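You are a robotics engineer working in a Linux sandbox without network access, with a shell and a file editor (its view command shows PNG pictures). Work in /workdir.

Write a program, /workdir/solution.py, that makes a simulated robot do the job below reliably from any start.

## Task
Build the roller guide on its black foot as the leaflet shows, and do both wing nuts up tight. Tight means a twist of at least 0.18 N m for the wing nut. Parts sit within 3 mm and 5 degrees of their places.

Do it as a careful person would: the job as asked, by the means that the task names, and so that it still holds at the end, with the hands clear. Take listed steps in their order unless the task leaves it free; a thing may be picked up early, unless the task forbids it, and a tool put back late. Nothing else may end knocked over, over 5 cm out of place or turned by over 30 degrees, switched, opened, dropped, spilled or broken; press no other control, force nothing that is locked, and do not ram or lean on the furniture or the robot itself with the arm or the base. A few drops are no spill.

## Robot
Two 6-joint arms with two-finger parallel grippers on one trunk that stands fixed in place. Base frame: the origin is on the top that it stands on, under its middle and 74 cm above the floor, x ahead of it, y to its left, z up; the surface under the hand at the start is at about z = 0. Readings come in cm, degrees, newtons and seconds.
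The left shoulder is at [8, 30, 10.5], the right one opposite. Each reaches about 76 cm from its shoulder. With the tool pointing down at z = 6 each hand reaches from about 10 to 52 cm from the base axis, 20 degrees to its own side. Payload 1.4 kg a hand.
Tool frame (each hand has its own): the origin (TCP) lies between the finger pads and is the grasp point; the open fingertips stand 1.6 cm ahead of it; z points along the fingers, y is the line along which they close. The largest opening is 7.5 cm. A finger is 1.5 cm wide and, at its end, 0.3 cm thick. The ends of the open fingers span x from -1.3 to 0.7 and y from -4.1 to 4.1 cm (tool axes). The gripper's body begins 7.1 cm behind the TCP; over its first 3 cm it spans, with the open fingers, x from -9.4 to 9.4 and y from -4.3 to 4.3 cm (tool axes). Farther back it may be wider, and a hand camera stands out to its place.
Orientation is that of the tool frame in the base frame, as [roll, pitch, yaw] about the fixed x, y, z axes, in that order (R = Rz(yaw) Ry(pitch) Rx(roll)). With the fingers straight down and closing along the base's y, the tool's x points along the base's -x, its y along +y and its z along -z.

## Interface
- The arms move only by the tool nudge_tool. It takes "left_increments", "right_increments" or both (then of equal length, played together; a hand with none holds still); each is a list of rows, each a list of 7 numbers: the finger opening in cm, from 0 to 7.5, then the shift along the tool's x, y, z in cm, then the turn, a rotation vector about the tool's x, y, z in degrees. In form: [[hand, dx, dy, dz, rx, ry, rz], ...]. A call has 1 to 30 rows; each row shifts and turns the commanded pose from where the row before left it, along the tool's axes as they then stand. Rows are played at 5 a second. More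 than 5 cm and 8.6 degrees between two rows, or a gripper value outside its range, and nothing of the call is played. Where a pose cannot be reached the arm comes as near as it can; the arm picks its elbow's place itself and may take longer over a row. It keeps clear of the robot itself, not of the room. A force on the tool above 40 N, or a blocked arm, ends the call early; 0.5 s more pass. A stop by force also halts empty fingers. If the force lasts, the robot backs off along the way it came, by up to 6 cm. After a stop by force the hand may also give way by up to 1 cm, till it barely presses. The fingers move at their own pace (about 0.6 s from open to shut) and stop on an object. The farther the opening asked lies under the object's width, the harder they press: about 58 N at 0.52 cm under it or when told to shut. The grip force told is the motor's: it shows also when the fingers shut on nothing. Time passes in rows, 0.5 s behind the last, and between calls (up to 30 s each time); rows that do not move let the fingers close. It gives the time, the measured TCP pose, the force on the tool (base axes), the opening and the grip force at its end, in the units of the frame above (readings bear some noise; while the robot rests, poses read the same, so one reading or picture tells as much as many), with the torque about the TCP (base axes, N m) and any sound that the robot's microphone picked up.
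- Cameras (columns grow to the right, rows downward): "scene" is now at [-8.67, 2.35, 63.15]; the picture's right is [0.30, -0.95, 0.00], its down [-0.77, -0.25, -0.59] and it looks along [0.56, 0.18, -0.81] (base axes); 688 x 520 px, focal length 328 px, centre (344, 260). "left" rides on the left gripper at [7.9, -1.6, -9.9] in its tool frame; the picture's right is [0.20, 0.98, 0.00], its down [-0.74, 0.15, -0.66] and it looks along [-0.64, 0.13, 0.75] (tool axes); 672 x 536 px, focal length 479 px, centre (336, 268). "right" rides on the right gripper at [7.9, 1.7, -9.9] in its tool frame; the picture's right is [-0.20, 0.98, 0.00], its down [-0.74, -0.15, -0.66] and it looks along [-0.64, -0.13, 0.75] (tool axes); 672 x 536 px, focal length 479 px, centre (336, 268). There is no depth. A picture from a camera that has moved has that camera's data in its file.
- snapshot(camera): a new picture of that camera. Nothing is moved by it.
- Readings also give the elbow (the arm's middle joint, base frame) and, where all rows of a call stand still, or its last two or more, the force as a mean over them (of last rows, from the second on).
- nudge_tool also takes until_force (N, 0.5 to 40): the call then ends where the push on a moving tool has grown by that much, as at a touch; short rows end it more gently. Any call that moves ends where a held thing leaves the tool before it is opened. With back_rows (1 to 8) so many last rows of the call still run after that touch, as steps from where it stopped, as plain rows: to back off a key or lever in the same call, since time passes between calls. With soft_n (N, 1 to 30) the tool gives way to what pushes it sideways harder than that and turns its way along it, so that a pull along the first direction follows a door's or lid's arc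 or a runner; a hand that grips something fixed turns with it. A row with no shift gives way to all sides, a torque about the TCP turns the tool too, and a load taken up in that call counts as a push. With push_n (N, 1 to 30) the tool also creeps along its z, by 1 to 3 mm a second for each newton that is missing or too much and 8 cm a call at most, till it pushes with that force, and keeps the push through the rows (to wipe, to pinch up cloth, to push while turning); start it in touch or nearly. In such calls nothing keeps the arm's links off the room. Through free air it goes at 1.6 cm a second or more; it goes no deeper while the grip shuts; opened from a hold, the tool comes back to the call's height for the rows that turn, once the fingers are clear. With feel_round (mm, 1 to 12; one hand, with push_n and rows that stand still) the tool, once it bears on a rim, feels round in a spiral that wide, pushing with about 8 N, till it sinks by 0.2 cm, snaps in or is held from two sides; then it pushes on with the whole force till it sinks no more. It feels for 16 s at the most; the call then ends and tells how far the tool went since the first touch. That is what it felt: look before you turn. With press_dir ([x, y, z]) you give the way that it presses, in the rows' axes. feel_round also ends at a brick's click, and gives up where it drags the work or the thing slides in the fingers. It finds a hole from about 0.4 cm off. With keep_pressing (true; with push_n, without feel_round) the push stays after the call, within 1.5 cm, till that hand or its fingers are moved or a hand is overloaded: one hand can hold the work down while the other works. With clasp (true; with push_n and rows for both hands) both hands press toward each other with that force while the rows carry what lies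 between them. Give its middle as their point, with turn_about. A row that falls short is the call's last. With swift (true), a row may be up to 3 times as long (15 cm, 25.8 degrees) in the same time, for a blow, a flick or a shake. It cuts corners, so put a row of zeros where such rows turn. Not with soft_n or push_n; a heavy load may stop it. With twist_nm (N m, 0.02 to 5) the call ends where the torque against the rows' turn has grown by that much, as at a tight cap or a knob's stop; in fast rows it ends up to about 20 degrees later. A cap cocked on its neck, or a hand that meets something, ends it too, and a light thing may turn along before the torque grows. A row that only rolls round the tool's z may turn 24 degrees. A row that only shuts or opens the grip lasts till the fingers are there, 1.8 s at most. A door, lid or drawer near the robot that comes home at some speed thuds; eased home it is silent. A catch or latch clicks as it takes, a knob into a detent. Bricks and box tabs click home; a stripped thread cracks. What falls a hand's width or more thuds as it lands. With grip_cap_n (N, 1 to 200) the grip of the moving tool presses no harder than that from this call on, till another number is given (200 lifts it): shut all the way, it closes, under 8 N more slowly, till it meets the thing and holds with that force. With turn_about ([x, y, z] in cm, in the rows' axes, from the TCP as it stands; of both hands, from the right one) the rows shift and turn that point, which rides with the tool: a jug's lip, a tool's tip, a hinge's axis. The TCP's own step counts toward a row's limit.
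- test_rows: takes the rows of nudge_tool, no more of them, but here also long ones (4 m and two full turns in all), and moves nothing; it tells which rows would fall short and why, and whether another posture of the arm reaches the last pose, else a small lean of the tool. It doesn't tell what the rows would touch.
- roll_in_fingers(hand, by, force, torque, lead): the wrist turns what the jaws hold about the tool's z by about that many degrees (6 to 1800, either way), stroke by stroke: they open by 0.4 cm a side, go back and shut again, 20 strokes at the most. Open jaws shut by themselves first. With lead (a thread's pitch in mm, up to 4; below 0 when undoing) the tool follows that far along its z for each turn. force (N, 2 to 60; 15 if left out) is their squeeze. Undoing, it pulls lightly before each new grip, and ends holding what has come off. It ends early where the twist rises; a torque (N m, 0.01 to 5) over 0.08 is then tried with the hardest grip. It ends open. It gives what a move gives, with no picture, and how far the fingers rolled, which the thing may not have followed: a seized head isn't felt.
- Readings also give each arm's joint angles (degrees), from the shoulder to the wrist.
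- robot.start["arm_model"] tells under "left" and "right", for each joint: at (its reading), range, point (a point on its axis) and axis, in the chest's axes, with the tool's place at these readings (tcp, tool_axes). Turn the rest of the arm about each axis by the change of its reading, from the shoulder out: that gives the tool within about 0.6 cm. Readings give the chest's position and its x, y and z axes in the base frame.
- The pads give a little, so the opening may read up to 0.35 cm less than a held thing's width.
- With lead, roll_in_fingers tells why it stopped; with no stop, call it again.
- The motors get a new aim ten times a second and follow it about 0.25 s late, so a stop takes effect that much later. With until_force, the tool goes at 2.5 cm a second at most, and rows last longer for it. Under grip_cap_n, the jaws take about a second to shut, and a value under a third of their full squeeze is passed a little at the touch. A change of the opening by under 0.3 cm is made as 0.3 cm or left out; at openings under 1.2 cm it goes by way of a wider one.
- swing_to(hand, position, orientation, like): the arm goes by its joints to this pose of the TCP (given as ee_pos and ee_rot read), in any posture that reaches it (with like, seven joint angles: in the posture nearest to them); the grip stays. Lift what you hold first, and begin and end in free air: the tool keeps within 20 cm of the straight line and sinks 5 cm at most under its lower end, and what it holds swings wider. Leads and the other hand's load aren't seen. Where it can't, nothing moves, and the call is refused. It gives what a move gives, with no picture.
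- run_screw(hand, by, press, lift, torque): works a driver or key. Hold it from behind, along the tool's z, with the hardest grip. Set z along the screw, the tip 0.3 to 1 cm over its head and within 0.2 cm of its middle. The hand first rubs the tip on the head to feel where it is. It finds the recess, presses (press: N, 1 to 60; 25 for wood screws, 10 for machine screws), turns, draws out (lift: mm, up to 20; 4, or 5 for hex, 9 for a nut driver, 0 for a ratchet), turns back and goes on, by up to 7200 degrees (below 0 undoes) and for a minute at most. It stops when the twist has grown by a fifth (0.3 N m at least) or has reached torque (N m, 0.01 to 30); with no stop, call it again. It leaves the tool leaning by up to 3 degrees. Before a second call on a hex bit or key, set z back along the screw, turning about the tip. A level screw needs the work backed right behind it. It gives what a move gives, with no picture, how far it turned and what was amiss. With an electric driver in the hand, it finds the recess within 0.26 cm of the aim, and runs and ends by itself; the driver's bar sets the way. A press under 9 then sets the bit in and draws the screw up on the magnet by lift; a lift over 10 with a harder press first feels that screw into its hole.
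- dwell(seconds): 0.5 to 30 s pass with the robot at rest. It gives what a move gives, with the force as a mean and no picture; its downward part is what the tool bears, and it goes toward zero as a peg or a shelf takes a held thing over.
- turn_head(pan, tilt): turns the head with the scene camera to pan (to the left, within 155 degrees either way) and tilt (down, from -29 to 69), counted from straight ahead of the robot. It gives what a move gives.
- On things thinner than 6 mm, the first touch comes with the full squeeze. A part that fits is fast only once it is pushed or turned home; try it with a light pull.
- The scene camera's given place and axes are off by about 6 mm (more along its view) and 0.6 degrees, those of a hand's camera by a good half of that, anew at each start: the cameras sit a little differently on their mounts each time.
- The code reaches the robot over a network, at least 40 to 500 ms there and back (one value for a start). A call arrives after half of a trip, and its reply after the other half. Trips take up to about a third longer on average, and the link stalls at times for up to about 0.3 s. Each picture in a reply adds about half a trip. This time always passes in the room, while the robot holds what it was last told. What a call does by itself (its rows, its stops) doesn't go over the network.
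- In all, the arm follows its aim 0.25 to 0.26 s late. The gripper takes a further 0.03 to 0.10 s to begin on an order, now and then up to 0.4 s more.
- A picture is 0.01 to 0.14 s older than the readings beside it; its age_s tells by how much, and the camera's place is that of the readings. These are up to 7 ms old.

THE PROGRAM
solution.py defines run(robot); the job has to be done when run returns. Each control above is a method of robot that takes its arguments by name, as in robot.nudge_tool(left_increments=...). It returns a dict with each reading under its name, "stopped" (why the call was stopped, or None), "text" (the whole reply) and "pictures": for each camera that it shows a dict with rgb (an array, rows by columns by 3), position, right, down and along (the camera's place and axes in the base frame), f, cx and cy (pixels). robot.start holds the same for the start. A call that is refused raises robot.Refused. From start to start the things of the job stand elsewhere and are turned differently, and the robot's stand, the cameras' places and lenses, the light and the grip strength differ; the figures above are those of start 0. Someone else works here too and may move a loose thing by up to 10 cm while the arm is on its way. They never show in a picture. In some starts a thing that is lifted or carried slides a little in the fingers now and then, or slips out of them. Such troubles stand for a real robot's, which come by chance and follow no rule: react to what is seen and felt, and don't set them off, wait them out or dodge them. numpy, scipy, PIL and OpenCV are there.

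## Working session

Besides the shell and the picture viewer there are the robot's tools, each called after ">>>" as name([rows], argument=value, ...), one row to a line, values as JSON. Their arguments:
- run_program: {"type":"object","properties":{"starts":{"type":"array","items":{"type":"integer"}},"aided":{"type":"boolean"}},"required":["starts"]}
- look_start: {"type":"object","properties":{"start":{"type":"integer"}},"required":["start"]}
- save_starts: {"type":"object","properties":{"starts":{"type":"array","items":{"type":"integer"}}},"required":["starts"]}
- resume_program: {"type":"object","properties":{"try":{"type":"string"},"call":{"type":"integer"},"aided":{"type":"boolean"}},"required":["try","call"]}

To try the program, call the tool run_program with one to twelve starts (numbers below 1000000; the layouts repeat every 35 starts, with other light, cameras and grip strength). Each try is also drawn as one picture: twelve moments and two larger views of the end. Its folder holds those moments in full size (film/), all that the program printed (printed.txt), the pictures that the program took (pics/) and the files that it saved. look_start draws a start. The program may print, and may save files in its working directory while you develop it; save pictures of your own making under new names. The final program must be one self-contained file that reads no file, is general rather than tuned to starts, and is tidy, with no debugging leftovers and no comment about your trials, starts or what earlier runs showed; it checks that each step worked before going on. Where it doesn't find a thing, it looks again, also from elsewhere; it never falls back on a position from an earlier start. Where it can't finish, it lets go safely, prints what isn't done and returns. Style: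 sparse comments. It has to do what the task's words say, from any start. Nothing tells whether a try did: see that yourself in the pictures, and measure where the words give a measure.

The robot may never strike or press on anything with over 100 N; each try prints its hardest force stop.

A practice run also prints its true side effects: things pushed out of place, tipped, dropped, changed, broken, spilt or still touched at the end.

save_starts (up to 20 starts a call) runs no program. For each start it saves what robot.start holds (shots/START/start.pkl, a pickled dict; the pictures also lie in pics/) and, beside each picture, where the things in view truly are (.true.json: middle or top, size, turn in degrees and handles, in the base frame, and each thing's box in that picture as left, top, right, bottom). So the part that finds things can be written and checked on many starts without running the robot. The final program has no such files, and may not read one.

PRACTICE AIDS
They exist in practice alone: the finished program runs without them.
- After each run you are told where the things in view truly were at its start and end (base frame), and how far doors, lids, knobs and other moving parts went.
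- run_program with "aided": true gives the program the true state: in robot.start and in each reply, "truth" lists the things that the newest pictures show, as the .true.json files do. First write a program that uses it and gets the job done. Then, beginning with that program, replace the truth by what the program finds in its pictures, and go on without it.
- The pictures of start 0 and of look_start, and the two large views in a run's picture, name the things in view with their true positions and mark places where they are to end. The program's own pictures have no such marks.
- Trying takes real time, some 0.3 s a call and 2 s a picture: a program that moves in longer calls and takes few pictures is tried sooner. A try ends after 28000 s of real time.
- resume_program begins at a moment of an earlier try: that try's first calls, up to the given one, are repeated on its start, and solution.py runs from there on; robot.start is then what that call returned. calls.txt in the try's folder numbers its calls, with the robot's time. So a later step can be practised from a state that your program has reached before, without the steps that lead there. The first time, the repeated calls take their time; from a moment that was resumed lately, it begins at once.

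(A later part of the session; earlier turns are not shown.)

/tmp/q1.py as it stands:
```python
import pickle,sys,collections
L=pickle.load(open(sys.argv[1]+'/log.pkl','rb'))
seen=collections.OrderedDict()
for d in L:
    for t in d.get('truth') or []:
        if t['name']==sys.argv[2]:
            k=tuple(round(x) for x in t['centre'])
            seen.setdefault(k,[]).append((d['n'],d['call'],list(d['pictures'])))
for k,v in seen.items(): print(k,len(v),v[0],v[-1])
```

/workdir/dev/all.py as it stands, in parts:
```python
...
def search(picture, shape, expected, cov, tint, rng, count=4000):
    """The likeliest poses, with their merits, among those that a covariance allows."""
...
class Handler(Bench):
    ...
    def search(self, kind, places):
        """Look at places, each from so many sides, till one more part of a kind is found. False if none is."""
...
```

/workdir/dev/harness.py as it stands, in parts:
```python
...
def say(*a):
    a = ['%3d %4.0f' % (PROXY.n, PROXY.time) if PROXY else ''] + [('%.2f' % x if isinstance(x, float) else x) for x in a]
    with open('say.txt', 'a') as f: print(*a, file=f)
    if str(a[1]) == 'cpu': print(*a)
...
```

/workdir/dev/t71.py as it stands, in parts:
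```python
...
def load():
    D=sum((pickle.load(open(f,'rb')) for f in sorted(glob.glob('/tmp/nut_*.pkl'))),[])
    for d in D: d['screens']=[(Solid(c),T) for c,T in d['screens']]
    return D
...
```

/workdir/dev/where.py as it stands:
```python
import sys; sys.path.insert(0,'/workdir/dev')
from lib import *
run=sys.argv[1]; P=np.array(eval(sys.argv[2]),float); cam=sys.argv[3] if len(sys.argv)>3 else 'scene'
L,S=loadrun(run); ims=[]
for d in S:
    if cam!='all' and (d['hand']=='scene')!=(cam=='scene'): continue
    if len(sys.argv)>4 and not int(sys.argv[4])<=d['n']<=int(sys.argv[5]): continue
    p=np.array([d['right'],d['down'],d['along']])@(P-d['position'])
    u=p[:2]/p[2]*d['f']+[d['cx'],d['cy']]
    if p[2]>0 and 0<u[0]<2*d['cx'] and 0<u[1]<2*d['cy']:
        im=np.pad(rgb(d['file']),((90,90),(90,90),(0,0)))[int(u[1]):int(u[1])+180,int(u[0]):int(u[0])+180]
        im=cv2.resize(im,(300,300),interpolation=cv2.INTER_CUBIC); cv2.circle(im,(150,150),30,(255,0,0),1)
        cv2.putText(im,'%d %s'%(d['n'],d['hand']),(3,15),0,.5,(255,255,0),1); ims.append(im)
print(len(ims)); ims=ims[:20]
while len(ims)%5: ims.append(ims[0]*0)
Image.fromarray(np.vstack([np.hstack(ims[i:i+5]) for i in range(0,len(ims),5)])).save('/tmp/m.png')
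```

```bash
cd /workdir; grep -vE "   (see|ask|aim|rival) " runs/035_start31/say.txt | cut -c1-200 | awk '$1>=842' | grep -vE "wound|miss|survey" | head -70; grep survey runs/035_start31/say.txt | head -3 | cut -c1-700;  python /tmp/q1.py runs/035_start31 "wing nut" | head -40; cd dev; python where.py /workdir/runs/035_start31 "(8,2,1.3)" all 0 470
```

```text
842 1694 stroke 5.0 z 6.34 from 180.18 w 1.25 pad [-0.05   0.006  6.653]
847 1709 TRUE nut [-6.32  0.01  7.1 ] tilt 0 yaw 140.0 foot [32.7, 6.9] 101.00
849 1712 stroke 6.0 z 6.29 from 181.32 w 1.25 pad [-0.035 -0.011  6.645]
853 1725 TRUE nut [-6.2   0.08  7.1 ] tilt 0 yaw -41.0 foot [32.7, 6.8] 101.00
855 1728 stroke 7.0 z 6.24 from 180.49 w 1.25 pad [-0.052  0.012  6.589]
860 1743 TRUE nut [-6.31 -0.11  7.  ] tilt 0 yaw 140.0 foot [32.6, 6.8] 100.00
862 1746 stroke 8.0 z 6.18 from 181.03 w 1.25 pad [-0.066 -0.013  6.511]
867 1760 TRUE nut [-6.3  -0.01  7.  ] tilt 0 yaw -40.0 foot [32.6, 6.8] 100.00
869 1763 stroke 9.0 z 6.14 from 180.75 w 1.25 pad [-0.095 -0.019  6.482]
881 1780    gentle 0.04 0.03 0.10 0.07 0.05 0.14 0.10 0.06 0.09 0.07 0.10 0.13 [-0.3 -2.1 17. ]
886 1789 TRUE nut [-6.4   0.01  6.9 ] tilt 0 yaw 141.0 foot [32.6, 6.8] 100.00
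888 1792 stroke 10.0 z 6.10 from 182.60 w 1.29 pad [-0.007 -0.012  6.408]
900 1809    gentle 0.07 0.08 0.05 0.04 0.09 0.11 0.08 0.10 0.10 0.09 0.12 0.09 [ 2.1  3.4 18.3]
905 1818 TRUE nut [-6.3  -0.01  6.9 ] tilt 0 yaw -37.0 foot [32.6, 6.7] 100.00
907 1821 stroke 11.0 z 6.06 from 184.19 w 1.25 pad [-0.096  0.006  6.359]
919 1838    gentle 0.07 0.07 0.08 0.08 0.07 0.10 0.05 0.11 0.10 0.10 0.10 0.12 [ 3.1  3.7 17.6]
924 1847 TRUE nut [-6.28  0.09  6.8 ] tilt 0 yaw 142.0 foot [32.6, 6.7] 100.00
926 1850 stroke 12.0 z 6.00 from 182.75 w 1.25 pad [-0.041 -0.035  6.33 ]
935 1860    tight 0.10 0.07 0.21 0.36 (0.6) 0.53 (0.1) 0.53 (5.3) [-1.4  0.8 17.4]
938 1864 plan nut [ 39.914 -24.199   0.84 ] right cost 2.9 tilt 0 goal [20.5 -2.5  0. ]
940 1870 replan right cost 2.9 tilt 0 goal [20.5 -2.5  0. ]
942 1874 at grasp [0.164 0.74  0.543]
943 1876 shut 1.21 [0.09 0.25 1.71]
945 1878 in hand [ 0.511  0.035  0.441 -0.87   0.298 -0.518]
948 1886 set down [20.355 -2.595  0.012] [0.   0.07 5.77]
950 1889 plan nut [20.356 -2.595  0.84 ] left cost 3.3 tilt 0 goal [32.686 13.813  6.136]
955 1910 spotted nut [29.698 -2.585  0.84 ] 0.62
955 1910 SETBACK no nut where one was expected
956 1914 plan nut [29.698 -2.585  0.84 ] left cost 10.0 tilt 5 goal [20.5 -2.5  0. ]
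958 1922 spotted bush [31.868  2.818  2.3  ] 0.45
958 1922 spotted axle [31.646 -2.56   0.4  ] 0.68
958 1922 spotted axle [28.428  1.098  0.4  ] 0.76
958 1922 SETBACK no nut where one was expected
959 1927 SETBACK no nut was seen
969 1946 plan nut [24.43   2.383  0.84 ] left cost 5.1 tilt 0 goal [32.79  13.799  6.134]
972 1963 replan left cost 4.3 tilt 0 goal [32.147 12.533  6.143]
974 1967 at grasp [-3.849  0.86  -1.957]
976 1969 at grasp [-3.574  1.716 -2.219]
978 1971 at grasp [-3.327  1.218 -1.752]
979 1972 shut 1.17 [ 0.36 -1.13  2.4 ]
981 1974 in hand [ 4.1    0.061 -0.43   0.717  0.115  0.553]
995 2004 sunk [0. 0.] [ -9.    3.2  65.5 -14.1   6.5] [-1.14  0.84  0.14]
996 2011 started [-5.3  1.6 67.4 -0.2  0.5] [ 0.3 -0.1  0.4] [ 0.05 -0.11  0.05]
1001 2020 TRUE nut [ 4.27 -0.6   6.6 ] tilt 99 yaw 2.0 foot [33.1, 6.9] 94.00
1003 2024 stroke 1.0 z 6.45 from 173.97 w 0.00 pad [-1.11  -0.327  7.614]
1003 2024 SETBACK the nut is not on its stud
1013 2042 SETBACK no nut was seen
1021 2056 SETBACK no nut was seen
1030 2082 spotted axle [27.39  11.244  0.4  ] 0.65
1032 2085 spotted nut [38.627 10.403  0.84 ] 0.48
1034 2089 spotted spacer [29.456  1.469  3.2  ] 0.64
1034 2089 spotted spacer [27.338  9.547  0.65 ] 0.70
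1036 2092 spotted axle [28.609  9.836  2.   ] 0.66
1036 2092 spotted axle [29.288  0.603  2.   ] 0.65
1036 2092 spotted nut [29.166  6.     2.44 ] 0.59
1036 2092 spotted spacer [29.68  14.043  3.2  ] 0.53
1036 2092 spotted axle [37.153  3.871  0.4  ] 0.55
1036 2092 spotted nut [36.83   9.315  0.84 ] 0.54
1038 2097 spotted axle [31.061 15.68   0.4  ] 0.57
1052 2151 spotted nut [35.635 -2.009  0.84 ] 0.51
1068 2210 spotted nut [45.349 32.814  0.84 ] 0.62
1068 2210 plan nut [45.592 32.971  0.84 ] left cost 8.0 tilt 15 goal [40.5 25.   0. ]
1070 2215 replan left cost 10.9 tilt 15 goal [38.  27.5  0. ]
1072 2222 SETBACK the nut is not between the fingers
1073 2225 plan nut [45.401 33.045  0.841] left cost 10.9 tilt 15 goal [38.  27.5  0. ]
1075 2229 spotted nut [45.536 33.247  0.84 ] 0.65
1075 2229 SETBACK no nut where one was expected
1076 2235 plan nut [45.536 33.247  0.84 ] left cost 10.8 tilt 5 goal [38.  27.5  0. ]
1078 2240 replan left cost 11.2 tilt 15 goal [38.  27.5  0. ]
1081 2249 at grasp [  0.571  -5.836 -22.01 ]
 12   26 survey lea(61,10)1.0 sta(43,40)0.6 boa(23,37)0.6 tra(35,-11)0.9 spa(35,-14)0.0 spa(35,-9)0.0 foo(32,6)1.0 bus(18,13)0.9 bus(39,25)0.9 rol(43,6)0.9 spa(17,-18)0.9 bus(28,21)0.9 rol(15,5)0.9 nut(39,-25)0.9 nut(25,-14)0.8 spa(42,0)0.8 nut(9,2)0.6 rai(38,-34)0.6 was(22,31)0.5 was(19,41)0.3 was(20,36)0.3 axl(42,44)0.3 axl(43,40)0.2 axl(45,35)0.2
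259  434 survey lea(62,8)3.0 foo(32,7)3.0 bus(33,3)3.0 bus(32,10)3.0 rol(32,7)3.0 bus(32,7)3.0 rol(33,3)3.0 was(32,7)3.0 was(32,10)3.0 was(33,3)3.0 axl(33,3)3.0 axl(32,7)3.0 axl(32,10)3.0 sta(43,40)0.7 boa(23,37)0.7 tra(35,-11)1.0 spa(35,-14)0.0 spa(35,-9)0.0 spa(17,-18)0.9 nut(25,-14)0.9 spa(42,0)0.8 rai(38,-34)0.7 nut(39,-25)0.7 nut(8,2)0.6
265  449 survey lea(62,8)3.0 foo(32,7)3.0 bus(33,3)3.0 bus(32,10)3.0 rol(32,7)3.0 bus(32,7)3.0 rol(33,3)3.0 was(32,7)3.0 was(32,10)3.0 was(33,3)3.0 axl(33,3)3.0 axl(32,7)3.0 axl(32,10)3.0 sta(43,40)0.6 boa(23,37)0.6 tra(35,-11)0.9 spa(35,-14)0.0 spa(35,-9)0.0 spa(17,-18)0.9 nut(39,-25)0.9 nut(25,-14)0.9 spa(42,0)0.8 rai(38,-34)0.6 nut(9,2)0.6
(40, -25, 1) 908 (0, 'start', ['scene', 'right', 'left']) (943, 'nudge_tool', [])
(26, -14, 1) 724 (12, 'snapshot', ['scene']) (797, 'nudge_tool', [])
(26, -14, 5) 2 (798, 'nudge_tool', []) (799, 'snapshot', ['right'])
(34, 1, 10) 2 (800, 'nudge_tool', []) (801, 'snapshot', ['right'])
(34, 1, 9) 4 (802, 'nudge_tool', []) (805, 'nudge_tool', [])
(34, 1, 7) 262 (806, 'nudge_tool', []) (1132, 'nudge_tool', [])
(34, 0, 7) 65 (869, 'nudge_tool', []) (933, 'snapshot', ['right'])
(40, -25, 4) 2 (944, 'nudge_tool', []) (945, 'snapshot', ['right'])
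(21, -3, 5) 2 (946, 'nudge_tool', []) (947, 'snapshot', ['right'])
(21, -4, 1) 6 (948, 'nudge_tool', []) (953, 'nudge_tool', [])
(25, 3, 1) 26 (954, 'nudge_tool', []) (979, 'nudge_tool', [])
(25, 2, 5) 2 (980, 'nudge_tool', []) (981, 'snapshot', ['left'])
(27, 9, 12) 1 (982, 'nudge_tool', []) (982, 'nudge_tool', [])
(33, 13, 10) 3 (983, 'nudge_tool', []) (991, 'nudge_tool', [])
(33, 12, 9) 2 (985, 'nudge_tool', []) (986, 'snapshot', ['left'])
(33, 13, 9) 3 (987, 'nudge_tool', []) (989, 'nudge_tool', [])
(32, 13, 10) 2 (990, 'nudge_tool', []) (993, 'nudge_tool', [])
(33, 12, 10) 2 (992, 'nudge_tool', []) (994, 'nudge_tool', [])
(32, 12, 7) 1 (995, 'nudge_tool', []) (995, 'nudge_tool', [])
(33, 13, 8) 1 (996, 'nudge_tool', []) (996, 'nudge_tool', [])
(33, 12, 7) 1 (997, 'nudge_tool', []) (997, 'nudge_tool', [])
(33, 11, 7) 135 (998, 'nudge_tool', []) (1132, 'nudge_tool', [])
33
```

View /tmp/m.png

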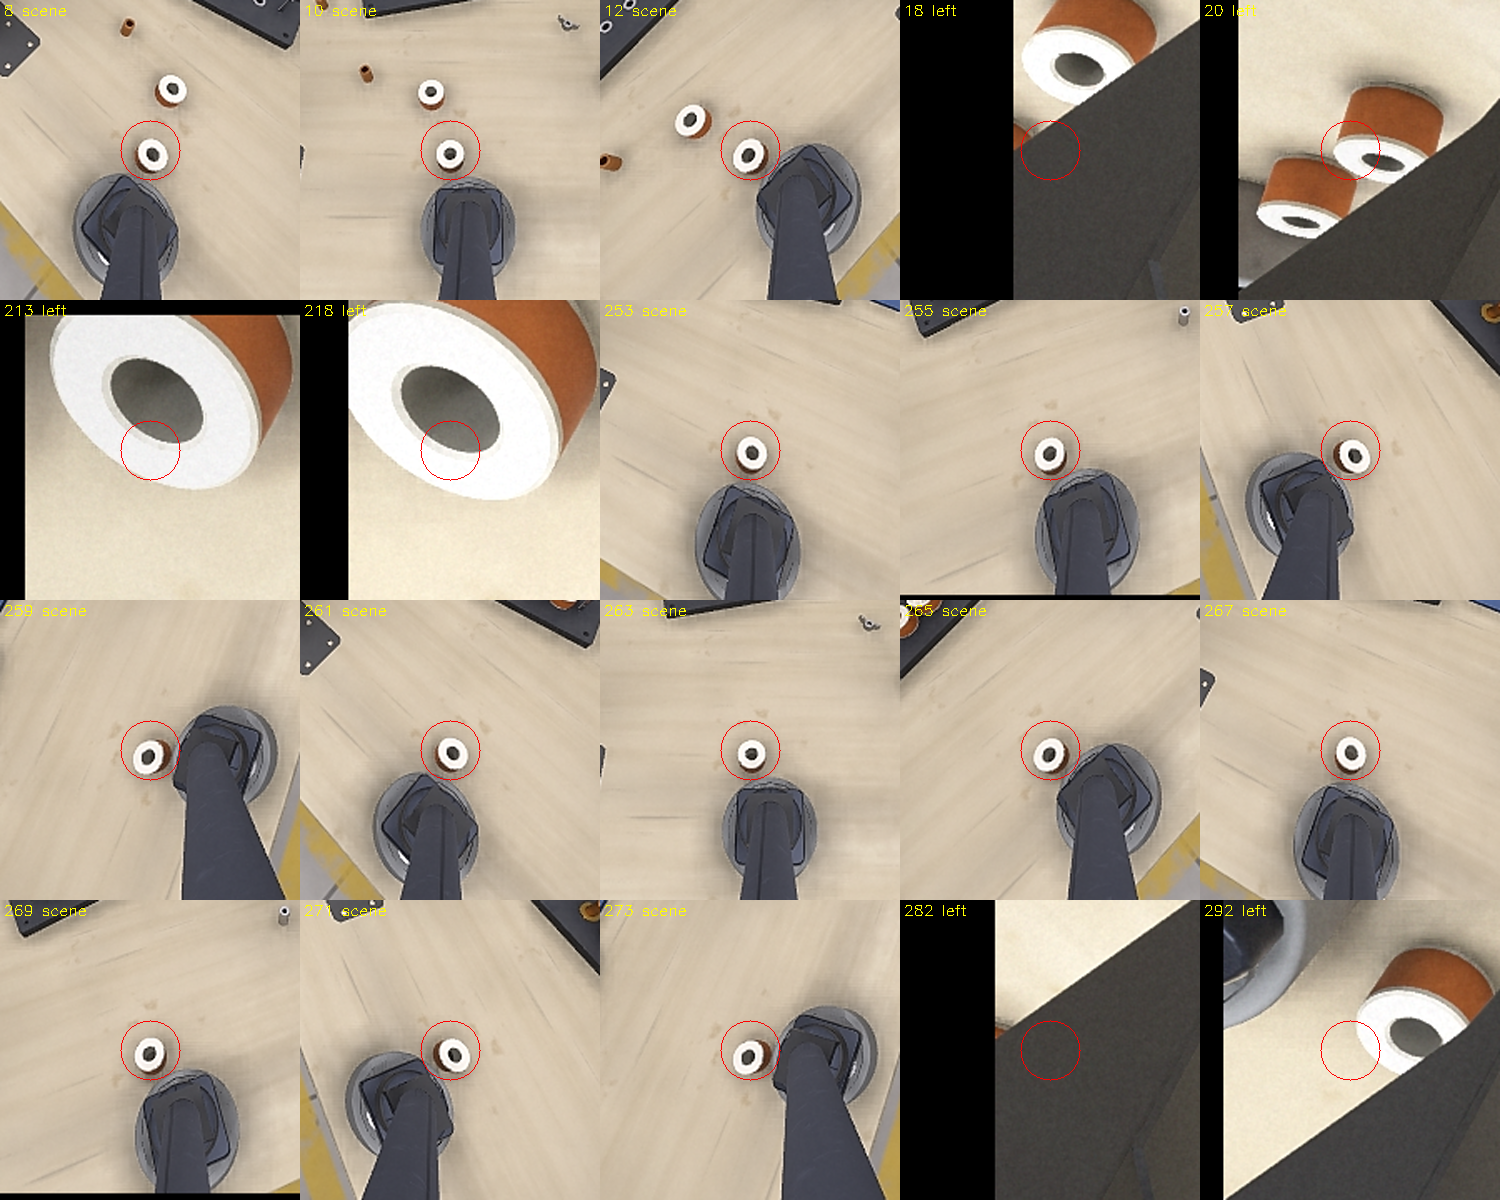

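```bash
cd /workdir; cut -c1-200 runs/035_start31/say.txt | awk '$1>=950 && $1<=1003' | grep -v survey; python - <<'E'
import pickle,numpy as np
L=pickle.load(open('/workdir/runs/035_start31/log.pkl','rb'))
for d in L:
    if 982<=d['n']<=996 and d['call']=='nudge_tool': print(d['n'],d['left_joint angles'],d['left_ee_pos'],d['left_ee_rot'],d['left_contact_force'])
E
```

```text
950 1889 plan nut [20.356 -2.595  0.84 ] left cost 3.3 tilt 0 goal [32.686 13.813  6.136]
955 1910    see foot 0.00/0/0.0 [0. 0. 0. 0. 0. 0.] 
955 1910    see tray 0.00/0/0.0 [0. 0. 0. 0. 0. 0.] 
955 1910    see spacer 0.00/0/0.0 [0. 0. 0. 0. 0. 0.] 
955 1910    see spacer 0.00/0/0.0 [0. 0. 0. 0. 0. 0.] 
955 1910    see bush 0.00/0/0.0 [0. 0. 0. 0. 0. 0.] 
955 1910    rival 0 True 0.17 against 0.10
955 1910    see nut 0.16/363/2.8 [0. 0. 0. 0. 0. 0.] 
955 1910 spotted nut [29.698 -2.585  0.84 ] 0.62
955 1910    rival 0 True 0.40 against 0.42
955 1910    rival 1.60 True 0.40 against 0.42
955 1910    rival 0 True 0.38 against 0.42
955 1910    rival 1.60 True 0.37 against 0.42
955 1910    see nut 0.42/174/0.6 [0. 0. 0. 0. 0. 0.] 
955 1910 SETBACK no nut where one was expected
956 1914 plan nut [29.698 -2.585  0.84 ] left cost 10.0 tilt 5 goal [20.5 -2.5  0. ]
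958 1922    see foot 0.55/604/2.3 [-0.8 -0.9  0.  -0.   0.  -0. ] 
958 1922    see tray 0.62/578/5.0 [-8.1  6.3  0.1  0.2  0.4 -1. ] DRIFT 0.25
958 1922    see axle 0.00/0/0.0 [0. 0. 0. 0. 0. 0.] 
958 1922    see axle 0.00/0/0.0 [0. 0. 0. 0. 0. 0.] 
958 1922    see spacer 0.29/92/0.3 [0. 0. 0. 0. 0. 0.] 
958 1922    see spacer 0.10/82/0.2 [0. 0. 0. 0. 0. 0.] 
958 1922    see spacer 0.00/0/0.0 [0. 0. 0. 0. 0. 0.] 
958 1922    see spacer 0.00/0/0.0 [0. 0. 0. 0. 0. 0.] 
958 1922    see bush 0.45/113/0.8 [0. 0. 0. 0. 0. 0.] 
958 1922    see bush 0.00/0/0.0 [0. 0. 0. 0. 0. 0.] 
958 1922    rival 0 True 0.38 against 0.37
958 1922    rival 1.60 True 0.37 against 0.37
958 1922    see nut 0.43/367/1.1 [0. 0. 0. 0. 0. 0.] 
958 1922 spotted bush [31.868  2.818  2.3  ] 0.45
958 1922 spotted axle [31.646 -2.56   0.4  ] 0.68
958 1922 spotted axle [28.428  1.098  0.4  ] 0.76
958 1922 SETBACK no nut where one was expected
959 1927 SETBACK no nut was seen
969 1946 plan nut [24.43   2.383  0.84 ] left cost 5.1 tilt 0 goal [32.79  13.799  6.134]
972 1963    see foot 0.70/643/5.7 [-11.5   7.7   0.1  -0.1  -0.   -0.2] DRIFT 0.25
972 1963    see tray 0.83/496/2.6 [-3.7  1.9 -0.   0.  -0.1 -1.2] 
972 1963    see nut 0.89/374/0.3 [-1.9  1.   0.   0.   0.  -6. ] 
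972 1963 replan left cost 4.3 tilt 0 goal [32.147 12.533  6.143]
974 1967    see nut 0.81/465/1.3 [-0.1  0.1  0.   0.  -0.  -0.3] 
974 1967 at grasp [-3.849  0.86  -1.957]
976 1969    see nut 0.83/464/5.3 [ 0.3 -0.1  0.   0.  -0.   0.1] 
976 1969 at grasp [-3.574  1.716 -2.219]
978 1971    see nut 0.82/465/3.7 [ 0.1 -0.   0.  -0.  -0.   0. ] 
978 1971 at grasp [-3.327  1.218 -1.752]
979 1972 shut 1.17 [ 0.36 -1.13  2.4 ]
981 1974    see nut 0.87/420/1.7 [ 0.9  0.1  0.8  0.7 -0.2  0.6] 
981 1974 in hand [ 4.1    0.061 -0.43   0.717  0.115  0.553]
984 1982    see nut 0.88/420/0.9 [-0.   0.  -0.   0.1  0.2  0.1] 
984 1982    see foot 0.91/474/2.6 [ 0.6  0.5  0.1 -0.   0.   0.2] 
984 1982    miss [-4.8 -1.6 90.2 -0.5  0.9]
986 1985    see nut 0.87/420/0.7 [0.  0.  0.  0.1 0.  0.1] 
986 1985    see foot 0.92/495/0.9 [0.1 0.1 0.  0.  0.  0. ] 
986 1985    miss [-6.4  0.5 82.4  0.7  2.8]
986 1985    aim [1.312 5.791]
987 1987    aim [2.17  3.555]
988 1989    aim [2.229 3.004]
989 1991    aim [1.063 3.981]
990 1993    aim [3.688 3.139]
991 1995    aim [1.518 3.267]
992 1997    aim [0.837 4.867]
993 1999    aim [2.51  3.634]
995 2004 sunk [0. 0.] [ -9.    3.2  65.5 -14.1   6.5] [-1.14  0.84  0.14]
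996 2011 started [-5.3  1.6 67.4 -0.2  0.5] [ 0.3 -0.1  0.4] [ 0.05 -0.11  0.05]
1001 2020    see foot 0.82/604/0.6 [ 0.1 -0.  -0.  -0.   0.   0. ] 
1001 2020    see nut 0.20/427/1.8 [0. 0. 0. 0. 0. 0.] 
1001 2020 TRUE nut [ 4.27 -0.6   6.6 ] tilt 99 yaw 2.0 foot [33.1, 6.9] 94.00
1003 2024 stroke 1.0 z 6.45 from 173.97 w 0.00 pad [-1.11  -0.327  7.614]
1003 2024 SETBACK the nut is not on its stud
982 [38.8, 10.2, 0.0, 92.2, 74.4, 88.1, 17.2] [27.48, 10.35, 12.91] [-177.3, 2.5, 158.3] [0.7, -0.7, -1.7]
983 [22.3, 15.1, 0.0, 91.5, 78.3, 88.4, 80.2] [33.16, 13.69, 11.02] [175.5, -2.4, -122.0] [-1.1, 0.5, 0.6]
985 [22.5, 12.9, 0.0, 96.0, 73.7, 88.1, 80.1] [32.91, 13.57, 10.16] [177.7, -2.3, -122.3] [-0.2, -0.7, 1.3]
987 [23.5, 12.8, 0.0, 95.4, 74.8, 90.5, 80.7] [32.8, 13.74, 10.3] [177.0, 0.0, -122.8] [-1.7, 1.0, -1.1]
988 [24.4, 12.7, 0.0, 95.1, 75.1, 92.1, 81.0] [32.77, 13.77, 10.35] [176.8, 1.6, -123.5] [-1.2, 1.7, -1.7]
989 [25.3, 12.7, 0.0, 94.6, 75.2, 93.6, 81.4] [32.86, 13.66, 10.48] [177.0, 3.2, -124.1] [-0.7, 1.0, -1.2]
990 [26.4, 12.6, 0.0, 94.2, 76.1, 95.4, 82.0] [32.59, 13.71, 10.62] [176.3, 4.9, -124.7] [-1.7, 0.0, -1.2]
991 [27.4, 12.5, 0.0, 93.8, 76.2, 97.3, 82.4] [32.77, 13.68, 10.74] [176.5, 6.9, -125.3] [-0.7, 1.0, -1.0]
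992 [28.4, 12.5, 0.0, 93.1, 76.6, 98.8, 82.7] [32.82, 13.51, 11.02] [176.7, 8.5, -126.0] [-1.4, 0.3, -1.1]
993 [29.4, 12.4, 0.0, 92.7, 77.5, 100.7, 83.2] [32.64, 13.6, 11.22] [176.1, 10.3, -126.8] [-0.9, 1.1, -1.2]
994 [30.4, 12.3, 0.0, 92.1, 77.9, 102.4, 83.6] [32.71, 13.53, 11.47] [176.3, 12.0, -127.4] [-3.1, 1.1, -1.0]
995 [31.4, 18.9, 0.0, 90.9, 78.8, 102.7, 84.3] [32.59, 13.06, 8.55] [169.9, 11.7, -129.1] [-1.0, 0.9, 0.2]
996 [39.3, 11.8, 0.0, 101.0, 70.6, 88.2, -89.3] [32.33, 13.46, 8.29] [-176.6, 1.7, 51.4] [0.3, -0.1, 0.4]
```

```bash
cd /workdir/dev; export OMP_NUM_THREADS=1; python - <<'E'
import pickle,numpy as np
L=pickle.load(open('/workdir/runs/035_start31/log.pkl','rb'))
for d in L:
    if d['n'] in (726,727,728,729,738,739,740,741,742) and 'left_ee_pos' in d: print(d['n'],d['call'],list(d['kw'])[:1],d['left_joint angles'],d['left_ee_pos'],d['left_ee_rot'], d['stopped'])
L=pickle.load(open('/workdir/runs/035_start56/log.pkl','rb'))
for d in L:
    if 36<=d['n']<=64 or 86<=d['n']<=142:
        a=[t for t in d.get('truth') or [] if t['name']=='steel axle' and t['centre'][0]<30]
        f=[t for t in d.get('truth') or [] if t['name']=='guide foot']
        if d['call']=='nudge_tool': print(d['n'],[(t['centre'],t['tilt'],t['yaw']) for t in a],[(t['centre'][:2],t['yaw']) for t in f],d['left_ee_pos'],d['left_contact_force'],d['left_width'])
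E
cat replay.py
```

```text
726 nudge_tool ['right_increments'] [-115.1, 10.2, 0.0, 73.4, 76.0, 89.3, -0.4] [-8.53, 61.43, 21.17] [-179.4, 20.5, -65.3] None
727 nudge_tool ['right_increments'] [-115.1, 10.2, 0.0, 73.4, 76.0, 89.3, -0.4] [-8.53, 61.44, 21.17] [-179.4, 20.5, -65.3] stopped in row 6 (right hand): the held thing left the tool; the commanded pose is now the measured one
728 swing_to ['hand'] [-115.1, 10.1, 0.0, 73.4, 75.9, 89.2, -0.4] [-8.52, 61.43, 21.19] [-179.4, 20.6, -65.3] None
729 nudge_tool ['right_increments'] [-115.1, 10.1, 0.0, 73.4, 75.9, 89.2, -0.4] [-8.52, 61.43, 21.19] [-179.4, 20.5, -65.3] None
739 nudge_tool ['right_increments'] [-115.1, 10.1, 0.0, 73.4, 75.9, 89.2, -0.4] [-8.52, 61.44, 21.19] [-179.4, 20.5, -65.3] stopped in row 6 (right hand): the held thing left the tool; the commanded pose is now the measured one
740 swing_to ['hand'] [-115.1, 10.1, 0.0, 73.4, 75.9, 89.2, -0.4] [-8.52, 61.44, 21.19] [-179.4, 20.5, -65.3] None
741 nudge_tool ['right_increments'] [-115.1, 10.1, 0.0, 73.4, 75.9, 89.2, -0.4] [-8.52, 61.44, 21.19] [-179.4, 20.5, -65.3] None
37 [([18.7, 19.0, 10.6], 1, -89.0)] [([18.9, 22.6], 92.0)] [18.91, 19.73, 12.72] [-0.3, 0.3, 1.0] 0.65
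39 [([18.8, 19.2, 7.2], 1, -89.0)] [([18.9, 22.6], 92.0)] [18.93, 19.79, 9.41] [0.3, 0.0, 1.1] 0.65
40 [([19.1, 19.0, 5.4], 4, -89.0)] [([18.9, 22.6], 92.0)] [19.1, 19.73, 7.47] [-1.0, -0.6, 0.4] 0.65
42 [([19.1, 18.9, 5.4], 4, -89.0)] [([18.9, 22.6], 92.0)] [19.1, 19.64, 7.45] [-1.1, -1.1, -0.3] 0.65
43 [([19.2, 18.9, 5.4], 4, -89.0)] [([18.9, 22.6], 92.0)] [19.17, 19.58, 7.46] [-0.4, -0.5, 0.7] 0.65
44 [([18.9, 19.1, 4.3], 2, -89.0)] [([18.9, 22.6], 92.0)] [19.09, 19.7, 6.51] [-2.2, -0.7, 7.8] 0.65
45 [([19.0, 19.1, 4.3], 2, -89.0)] [([18.9, 22.6], 92.0)] [19.12, 19.68, 6.52] [0.2, -0.7, 6.1] 0.65
46 [([19.0, 18.9, 4.2], 2, -89.0)] [([18.9, 22.6], 92.0)] [19.23, 19.58, 6.37] [0.5, -0.3, 2.6] 0.65
47 [([19.1, 18.9, 3.9], 2, -89.0)] [([18.9, 22.6], 92.0)] [19.23, 19.56, 6.15] [1.6, -0.3, 0.1] 0.65
48 [([19.0, 19.0, 3.1], 0, -88.0)] [([18.9, 22.6], 92.0)] [19.04, 19.61, 5.3] [2.8, -1.2, 1.0] 0.65
50 [([19.0, 19.0, 9.1], 0, -88.0)] [([18.9, 22.6], 92.0)] [19.17, 19.66, 11.27] [-2.4, 0.3, -2.7] 0.65
51 [([18.5, 18.8, 10.2], 15, -70.0)] [([18.9, 22.6], 92.0)] [19.06, 19.36, 12.73] [-1.7, 0.2, -2.5] 0.65
53 [([18.8, 19.8, 11.0], 0, -163.0)] [([18.9, 22.6], 92.0)] [18.97, 20.25, 13.22] [0.6, -0.1, 0.4] 0.65
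55 [([18.6, 19.5, 8.0], 1, -161.0)] [([18.9, 22.6], 92.0)] [18.79, 20.02, 10.26] [0.8, 0.4, 0.5] 0.65
56 [([19.0, 19.4, 6.1], 4, -161.0)] [([18.9, 22.6], 92.0)] [18.99, 20.03, 8.17] [0.4, -1.0, 1.0] 0.65
58 [([19.0, 19.4, 6.1], 5, -161.0)] [([18.9, 22.6], 92.0)] [19.05, 19.97, 8.18] [-0.5, -1.2, 0.2] 0.65
59 [([18.5, 19.8, 4.3], 2, -161.0)] [([18.9, 22.6], 92.0)] [18.78, 20.25, 6.56] [-1.8, 0.7, 3.5] 0.65
60 [([18.5, 19.8, 4.3], 0, -160.0)] [([18.9, 22.6], 92.0)] [18.6, 20.25, 6.5] [0.7, -0.4, 8.0] 0.65
62 [([18.4, 19.8, 4.3], 0, -160.0)] [([18.9, 22.6], 92.0)] [18.83, 20.08, 6.28] [0.4, 0.3, 3.6] 2.16
63 [([18.4, 19.8, 4.3], 0, -160.0)] [([18.9, 22.6], 92.0)] [18.89, 20.1, 10.39] [0.4, 0.9, -2.2] 2.16
86 [([19.1, 18.9, 5.4], 4, -135.0), ([18.4, 20.0, 4.3], 4, -160.0)] [([18.9, 22.6], 92.0)] [19.08, 19.8, 7.06] [-0.4, -1.4, 1.1] 0.65
88 [([19.2, 18.9, 5.4], 4, -135.0), ([18.2, 22.3, 2.0], 90, -174.0)] [([18.9, 22.6], 92.0)] [19.13, 19.76, 7.04] [-1.2, 0.1, -0.2] 0.65
89 [([18.9, 19.1, 4.3], 1, -135.0), ([18.2, 22.3, 2.0], 90, -174.0)] [([18.9, 22.6], 92.0)] [19.01, 19.88, 6.08] [-1.5, 1.8, 8.1] 0.65
90 [([19.0, 19.1, 4.3], 1, -135.0), ([18.2, 22.3, 2.0], 90, -174.0)] [([18.9, 22.6], 92.0)] [19.05, 19.89, 6.09] [-0.5, 1.1, 4.8] 0.65
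91 [([19.0, 19.1, 4.3], 1, -135.0), ([18.2, 22.3, 2.0], 90, -174.0)] [([18.9, 22.6], 92.0)] [19.11, 19.88, 6.09] [-0.3, 0.8, 4.8] 0.65
92 [([19.7, 18.7, 4.3], 1, -135.0), ([18.2, 22.3, 2.0], 90, -174.0)] [([18.9, 22.6], 92.0)] [19.71, 19.53, 6.06] [2.0, -0.9, 3.3] 0.65
93 [([20.0, 18.7, 4.3], 2, -135.0), ([18.2, 22.3, 2.0], 90, -174.0)] [([18.9, 22.6], 92.0)] [19.93, 19.6, 6.04] [2.7, -1.3, 1.7] 0.65
94 [([20.0, 19.1, 4.3], 2, -135.0), ([18.2, 22.3, 2.0], 90, -174.0)] [([18.9, 22.6], 92.0)] [19.95, 19.93, 6.03] [0.5, -1.6, 2.2] 0.65
95 [([19.6, 19.1, 4.3], 2, -135.0), ([18.2, 22.3, 2.0], 90, -174.0)] [([18.9, 22.6], 92.0)] [19.57, 19.87, 6.07] [-1.1, 1.2, 4.6] 0.65
96 [([19.0, 19.1, 5.7], 1, -135.0), ([18.2, 22.3, 2.0], 90, -174.0)] [([18.9, 22.6], 92.0)] [19.11, 19.86, 7.46] [0.5, -0.1, -1.5] 0.65
98 [([19.1, 18.7, 5.4], 7, -141.0), ([18.2, 22.3, 2.0], 90, -174.0)] [([18.9, 22.6], 92.0)] [19.09, 19.67, 7.05] [-0.5, -0.9, 0.5] 0.65
100 [([19.2, 18.8, 5.4], 7, -140.0), ([18.2, 22.3, 2.0], 90, -174.0)] [([18.9, 22.6], 92.0)] [19.13, 19.7, 7.03] [-0.3, 0.3, -0.5] 0.65
101 [([19.1, 18.9, 5.4], 7, -140.0), ([18.2, 22.3, 2.0], 90, -174.0)] [([18.9, 22.6], 92.0)] [19.07, 19.78, 7.05] [1.3, -1.1, 1.0] 0.65
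102 [([19.1, 18.7, 5.4], 7, -140.0), ([18.2, 22.3, 2.0], 90, -174.0)] [([18.9, 22.6], 92.0)] [19.11, 19.64, 7.07] [-0.5, 0.5, -0.4] 0.65
103 [([19.1, 18.8, 5.4], 7, -140.0), ([18.2, 22.3, 2.0], 90, -174.0)] [([18.9, 22.6], 92.0)] [19.11, 19.66, 7.03] [-0.3, 0.3, 0.1] 0.65
104 [([19.2, 18.7, 5.4], 7, -140.0), ([18.2, 22.3, 2.0], 90, -174.0)] [([18.9, 22.6], 92.0)] [19.18, 19.6, 7.01] [-1.2, 1.0, 0.1] 0.65
105 [([19.0, 18.9, 4.3], 2, -141.0), ([18.2, 22.3, 2.0], 90, -174.0)] [([18.9, 22.6], 92.0)] [19.1, 19.75, 6.07] [-1.4, 0.8, 10.3] 0.65
106 [([19.0, 18.9, 4.3], 2, -141.0), ([18.2, 22.3, 2.0], 90, -174.0)] [([18.9, 22.6], 92.0)] [19.13, 19.75, 6.09] [0.4, -0.1, 4.2] 0.65
107 [([19.0, 18.9, 4.3], 2, -141.0), ([18.2, 22.3, 2.0], 90, -174.0)] [([18.9, 22.6], 92.0)] [19.14, 19.75, 6.09] [-0.6, -0.1, 3.8] 0.65
108 [([19.3, 18.7, 4.3], 2, -141.0), ([18.2, 22.3, 2.0], 90, -174.0)] [([18.9, 22.6], 92.0)] [19.35, 19.6, 6.08] [0.1, 0.6, 5.4] 0.65
109 [([19.0, 19.1, 4.1], 1, -143.0), ([18.2, 22.3, 2.0], 90, -174.0)] [([18.9, 22.6], 92.0)] [19.06, 19.81, 5.91] [0.7, 0.5, 1.2] 0.65
110 [([18.8, 19.1, 3.7], 1, -143.0), ([18.0, 22.4, 2.0], 90, -175.0)] [([18.7, 22.6], 91.0)] [18.91, 19.83, 5.52] [1.2, -0.5, 0.7] 0.65
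111 [([18.7, 19.1, 3.2], 3, -144.0), ([18.0, 22.4, 2.0], 90, -175.0)] [([18.7, 22.6], 91.0)] [18.77, 19.99, 4.97] [0.2, -2.0, 1.6] 0.65
113 [([18.8, 19.0, 3.1], 0, -142.0), ([18.0, 22.4, 2.0], 90, -175.0)] [([18.7, 22.6], 91.0)] [18.76, 20.0, 4.93] [1.3, -1.5, 0.8] 2.16
114 [([18.8, 19.0, 3.1], 0, -142.0), ([18.0, 22.4, 2.0], 90, -175.0)] [([18.7, 22.6], 91.0)] [18.82, 20.05, 9.02] [-0.1, 0.2, -1.8] 2.16
116 [([18.8, 19.0, 3.1], 0, -142.0), ([18.0, 22.4, 2.0], 90, -175.0)] [([18.7, 22.6], 91.0)] [18.47, 20.88, 10.83] [-0.6, 1.5, -1.4] 7.51
120 [([18.8, 19.0, 3.1], 0, -142.0), ([18.0, 22.4, 2.0], 90, -175.0)] [([18.7, 22.6], 91.0)] [44.65, 29.89, 9.95] [-3.8, 0.2, -0.8] 2.4
123 [] [([18.7, 22.6], 91.0)] [44.83, 29.89, 5.0] [0.4, 0.9, 1.1] 2.4
125 [] [([18.7, 22.6], 91.0)] [44.81, 29.87, 4.97] [-0.1, -0.8, 1.9] 0.65
126 [] [([18.7, 22.6], 91.0)] [44.69, 29.92, 8.64] [-0.1, 0.5, -1.5] 0.65
129 [([18.7, 22.9, 10.4], 1, -179.0)] [([18.7, 22.6], 91.0)] [18.69, 23.36, 12.38] [0.0, 1.1, 0.3] 0.65
131 [([18.8, 19.0, 3.1], 0, -142.0), ([18.5, 22.8, 7.2], 1, -179.0), ([18.0, 22.4, 2.0], 90, -175.0)] [([18.7, 22.6], 91.0)] [18.56, 23.18, 9.27] [0.8, 1.5, 1.0] 0.65
132 [([18.8, 19.0, 3.1], 0, -142.0), ([18.9, 22.5, 5.4], 5, -180.0), ([18.0, 22.4, 2.0], 90, -175.0)] [([18.7, 22.6], 91.0)] [18.86, 23.03, 7.35] [-0.8, -0.8, 1.1] 0.65
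134 [([18.8, 19.0, 3.1], 0, -142.0), ([19.0, 22.5, 5.4], 5, -180.0), ([18.0, 22.4, 2.0], 90, -175.0)] [([18.7, 22.6], 91.0)] [18.93, 23.0, 7.31] [-1.4, -0.4, 0.2] 0.65
135 [([18.8, 19.0, 3.1], 0, -142.0), ([18.6, 22.7, 4.3], 2, -180.0), ([17.6, 22.4, 2.0], 90, -175.0)] [([18.7, 22.6], 91.0)] [18.73, 23.16, 6.32] [-2.4, 0.7, 9.5] 0.65
136 [([18.8, 19.0, 3.1], 0, -142.0), ([18.8, 22.6, 4.0], 2, -180.0), ([17.6, 22.4, 2.0], 90, -175.0)] [([18.7, 22.6], 91.0)] [18.9, 23.08, 6.04] [1.4, -2.0, 0.6] 0.65
137 [([18.7, 19.1, 3.1], 0, -142.0), ([18.8, 22.6, 3.7], 3, -180.0), ([17.6, 22.4, 2.0], 90, -175.0)] [([18.7, 22.7], 91.0)] [18.94, 23.11, 5.79] [2.4, -1.8, 0.6] 0.65
138 [([18.7, 19.1, 3.1], 0, -142.0), ([18.7, 22.7, 3.1], 0, -179.0), ([17.6, 22.4, 2.0], 90, -175.0)] [([18.7, 22.7], 91.0)] [18.73, 23.2, 5.12] [1.3, -1.3, 2.5] 0.65
140 [([18.7, 19.1, 3.1], 0, -142.0), ([18.7, 22.7, 3.1], 0, -179.0), ([17.6, 22.4, 2.0], 90, -175.0)] [([18.7, 22.7], 91.0)] [18.75, 23.19, 5.17] [2.2, 0.0, 2.5] 2.16
141 [([18.7, 19.1, 3.1], 0, -142.0), ([18.7, 22.7, 3.1], 0, -179.0), ([17.6, 22.4, 2.0], 90, -175.0)] [([18.7, 22.7], 91.0)] [18.74, 23.23, 9.25] [-0.3, -0.4, -2.9] 2.16
"""Replays a run's logged replies through the code that made it."""
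import glob,sys,pickle,os
src=os.environ.get('SRC','/workdir/dev/src')
from lib import *
exec(compile(''.join(open(f).read() for f in sorted(glob.glob(src+'/*.py'))),src+'/all','exec'))
exec(open('/workdir/dev/debug.py').read())
for _k, _v in list(globals().items()):
    if isinstance(_v, type): setattr(sys.modules['job'], _k, _v)
class End(Exception):pass
class Replay:
    class Refused(Exception):pass
    def __init__(s,run,stop=10**9):
        s.L,P=loadrun(run); s.start=s.L[0]; s.n=0; s.files={p['n']:p['file'] for p in P}; s.truth=s.start.get('truth'); s.stop=stop; s.time=0
    def __getattr__(s,name):
        if name.startswith('__'): raise AttributeError
        def call(**kw):
            if s.n+1>=min(len(s.L),s.stop+1): raise End
            s.n+=1; d=s.L[s.n]
            if d['call']!=name: print('DIVERGED',s.n,name,d['call']); raise End
            if 'refused' in d: raise s.Refused(d['refused'])
            if d.get('truth'): s.truth=d['truth']
            return dict(d,pictures={c:dict(p,rgb=rgb(s.files[s.n])) for c,p in d['pictures'].items()})
        return call
class P_(pickle.Pickler):
    def persistent_id(s,o): return 'robot' if isinstance(o,Replay) else None
def dumps(o):
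    import io; b=io.BytesIO(); P_(b).dump(o); return b.getvalue()
def loads(b):
    import io,lib; return lib._U(io.BytesIO(b)).load()
```

```bash
cd /workdir; python - <<'E'
import glob,re
for r in sorted(glob.glob('runs/03[2-5]_start*')):
    try: L=open(r+'/say.txt').read().split('\n')
    except: continue
    held=None
    for i,l in enumerate(L):
        m=re.search(r'plan (\w+) \[',l)
        if m: kind=m.group(1)
        if ' shut ' in l: held=kind; phase='lift'
        if 'in hand' in l: phase='air'
        if ' sunk ' in l: phase='sunk'
        if re.search('TRUE|set down|started',l): held=None
        if held and 'DRIFT' in l and 'see '+held in l and not any('TRUE' in x for x in L[i+1:i+2]): print(r[5:],phase,l.strip())
E
```

```text
033_start13 sunk 50  106    see axle 0.79/70/0.4 [-0.  -0.1  0.4 -0.9  0.  -0. ] DRIFT 0.10
033_start27 air 36   88    see axle 0.96/165/0.9 [ 0.1 -2.8 -0.1 -4.  -0.1  0. ] DRIFT 0.10
033_start27 air 39   94    see axle 0.79/157/0.6 [ 0.2 -0.5 -0.4  0.   0.2  0.2] DRIFT 0.25
033_start28 sunk 54  126    see axle 0.85/258/0.3 [ 1.9 -1.7 -1.2 -1.9 -2.5  0. ] DRIFT 0.25
033_start28 sunk 63  143    see axle 0.91/246/1.8 [-0.9  0.7  1.2  0.7  1.   1.7] DRIFT 0.10
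033_start28 sunk 240  505    see axle 0.86/131/0.5 [ 3.6 -3.5  0.  -4.2 -4.6 -0.4] DRIFT 0.25
033_start28 sunk 242  508    see axle 0.84/253/1.9 [-2.   1.2 -1.2  0.7  2.1 -0.3] DRIFT 0.10
033_start52 sunk 43  101    see axle 0.83/158/0.1 [ 0.1 -0.4  0.  -0.5 -0.1 -0.4] DRIFT 0.25
033_start52 sunk 50  114    see axle 0.84/78/0.3 [ 2.4 -1.5  1.  -2.3 -3.7 -0.1] DRIFT 0.25
033_start56 air 39   82    see axle 0.77/162/0.8 [ 0.2  1.6  1.8 -1.1  0.2  0.2] DRIFT 0.25
033_start68 sunk 51  105    see axle 0.91/301/0.4 [-0.3  1.3  1.2  1.7  0.4  0. ] DRIFT 0.10
034_start50 air 117  240    see axle 0.97/164/0.2 [-0.3  0.6 -0.1  0.7  0.4  0. ] DRIFT 0.10
034_start52 air 82  189    see axle 0.85/171/0.4 [-1.   0.9 -0.3  1.5  1.5 -0. ] DRIFT 0.10
034_start52 air 89  206    see axle 0.77/153/1.3 [ 3.1 -3.   0.9 -4.  -4.1 -0. ] DRIFT 0.10
034_start52 air 110  254    see axle 0.90/185/1.9 [-5.3  5.2 -0.5  7.3  7.3 -0. ] DRIFT 0.10
035_start13 sunk 136  264    see washer 0.93/164/1.1 [-0.   0.   0.8 -5.9 -0.  -0.1] DRIFT 0.10
035_start13 air 289  525    see spacer 0.87/132/0.7 [ 0.1 -0.1 -0.3  1.   0.7 -0. ] DRIFT 0.10
035_start27 air 184  356    see bush 0.90/134/3.3 [-3.3  0.1 -7.4  0.1  3.   0. ] DRIFT 0.10
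035_start27 sunk 192  372    see bush 0.94/135/0.7 [-0.1 -0.1  0.3 -0.2  1.3 -0. ] DRIFT 0.10
035_start27 air 274  524    see roller 0.96/532/0.6 [-0.2  0.8  0.   2.3  0.6  0. ] DRIFT 0.10
035_start27 air 560 1155    see nut 0.85/355/0.5 [ 0.4 -0.  -1.  -0.   0.   0.1] DRIFT 0.10
035_start28 sunk 125  269    see washer 0.90/104/1.1 [ 0.5 -0.3  0.4  0.2  1.2  0.1] DRIFT 0.10
035_start28 lift 167  352    see washer 0.99/175/0.7 [ 1.9  0.2  1.5 -4.4 -0.4 -0.7] DRIFT 0.25
035_start28 sunk 181  387    see washer 0.62/55/0.7 [-0.4 -0.1  0.4  0.1 -4.2 -0.2] DRIFT 0.10
035_start28 sunk 183  391    see washer 0.95/172/0.7 [ 0.3  0.1 -0.5 -0.2  3.5  0.5] DRIFT 0.10
035_start28 lift 323  671    see spacer 0.92/123/1.1 [ 1.3 -0.5 -0.6 -2.5 -4.6  0. ] DRIFT 0.10
035_start28 air 421  886    see rail 0.77/1459/3.3 [-1.3 -0.4 -3.  -0.6  0.3 -0.1] DRIFT 0.10
035_start28 air 611 1324    see nut 0.80/346/0.6 [ 0.3 -0.  -3.5 -0.2 -0.4  4.1] DRIFT 0.25
035_start29 sunk 108  199    see washer 0.85/156/1.1 [ 0.1  0.3  0.7 -4.3  0.8  0. ] DRIFT 0.10
035_start29 sunk 126  229    see washer 0.88/160/1.1 [-0.   0.6  0.1 -5.7  0.3 -0.2] DRIFT 0.10
035_start29 sunk 145  261    see washer 0.86/129/0.9 [ 0.   0.4  0.4 -4.3  1.3 -0.2] DRIFT 0.10
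035_start31 sunk 84  157    see axle 0.73/60/0.2 [ 0.   0.   0.  -0.1  0.1  0. ] DRIFT 0.10
035_start31 air 693 1361    see spacer 0.99/155/1.0 [-0.3  1.  -2.9  1.6  0.6  0. ] DRIFT 0.10
035_start31 air 751 1494    see rail 0.84/1487/2.9 [ 0.2 -0.2 -0.1 -1.1 -0.1  0.1] DRIFT 0.10
035_start31 sunk 760 1506    see rail 0.82/1450/0.4 [-0.5  0.   0.2  0.   1.6  0.1] DRIFT 0.10
035_start31 air 801 1597    see nut 0.77/354/1.1 [-0.8 -0.  -0.9  0.1  0.1  0.3] DRIFT 0.10
035_start47 sunk 66  134    see axle 0.74/84/0.2 [ 0.2 -0.7  0.2 -1.3 -0.3  0. ] DRIFT 0.10
035_start47 sunk 107  208    see washer 0.96/162/1.3 [-0.1  0.   0.9 -5.7  0.  -0.1] DRIFT 0.10
035_start47 sunk 144  277    see washer 0.95/127/1.2 [-0.  -0.   0.9 -5.7 -1.6  0. ] DRIFT 0.10
035_start50 sunk 100  175    see washer 0.92/168/0.9 [-0.1  0.3 -0.1  1.1  0.7  0. ] DRIFT 0.10
035_start50 sunk 125  217    see washer 0.97/140/1.0 [-0.2  0.2  0.5 -3.9 -4.  -0.1] DRIFT 0.10
035_start52 air 262  501    see roller 0.93/595/1.0 [ 0.5 -0.1 -0.2 -1.1 -2.3 -0.1] DRIFT 0.10
035_start52 sunk 394  779    see rail 0.81/1498/0.6 [-0.1 -0.1  0.  -0.   1.  -0. ] DRIFT 0.10
035_start52 air 600 1228    see nut 0.82/427/2.5 [ 0.3 -0.2 -1.1  0.4 -2.5 -0.1] DRIFT 0.10
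035_start56 sunk 49  102    see axle 0.79/79/1.1 [ -0.  -11.4   2.6 -14.9  -0.1  -3.9] DRIFT 0.25
035_start56 sunk 61  124    see axle 0.78/126/1.3 [-0.8  1.9 -3.5  2.4  0.6 -0. ] DRIFT 0.10
035_start6 sunk 125  233    see washer 0.96/163/1.4 [-0.1 -0.2  1.  -6.5  0.1 -0.1] DRIFT 0.10
035_start6 air 370  621    see rail 0.85/1555/2.8 [ 0.9  0.2  1.  -0.  -0.5  0.2] DRIFT 0.10
035_start68 lift 35   76    see axle 0.88/318/4.4 [ 0.1  4.7  5.9 -2.1  0.9 -0.1] DRIFT 0.10
035_start68 air 40   85    see axle 0.88/329/0.9 [ 0.2  0.4  0.1  0.2 -0.2 -0.1] DRIFT 0.10
035_start68 sunk 51  109    see axle 0.80/220/0.9 [-0.1 -3.2  0.7 -4.9  0.  -0. ] DRIFT 0.10
035_start68 lift 67  134    see axle 0.98/281/2.9 [-0.9  4.3  6.1  0.   0.3  0. ] DRIFT 0.10
035_start68 lift 91  176    see axle 0.95/303/2.9 [-1.1  5.1  4.6  1.1  0.6  0. ] DRIFT 0.10
035_start68 air 96  185    see axle 0.93/156/1.1 [-0.5  1.2  1.1  2.3  0.7  0. ] DRIFT 0.10
035_start68 sunk 141  262    see washer 0.93/131/1.1 [-0.5  0.4  0.3 -3.8 -3.4 -0.2] DRIFT 0.10
035_start68 air 159  291    see washer 0.86/168/1.6 [-1.3  1.2  0.2 -4.7 -4.2 -0.2] DRIFT 0.10
035_start68 lift 220  388    see bush 0.92/155/1.6 [-2.6  0.2  2.9  0.1 -0.5 -0. ] DRIFT 0.10
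035_start68 sunk 232  411    see bush 0.85/99/1.2 [ 0.8 -0.1 -0.2 -0.2 -1.7  0. ] DRIFT 0.10
```

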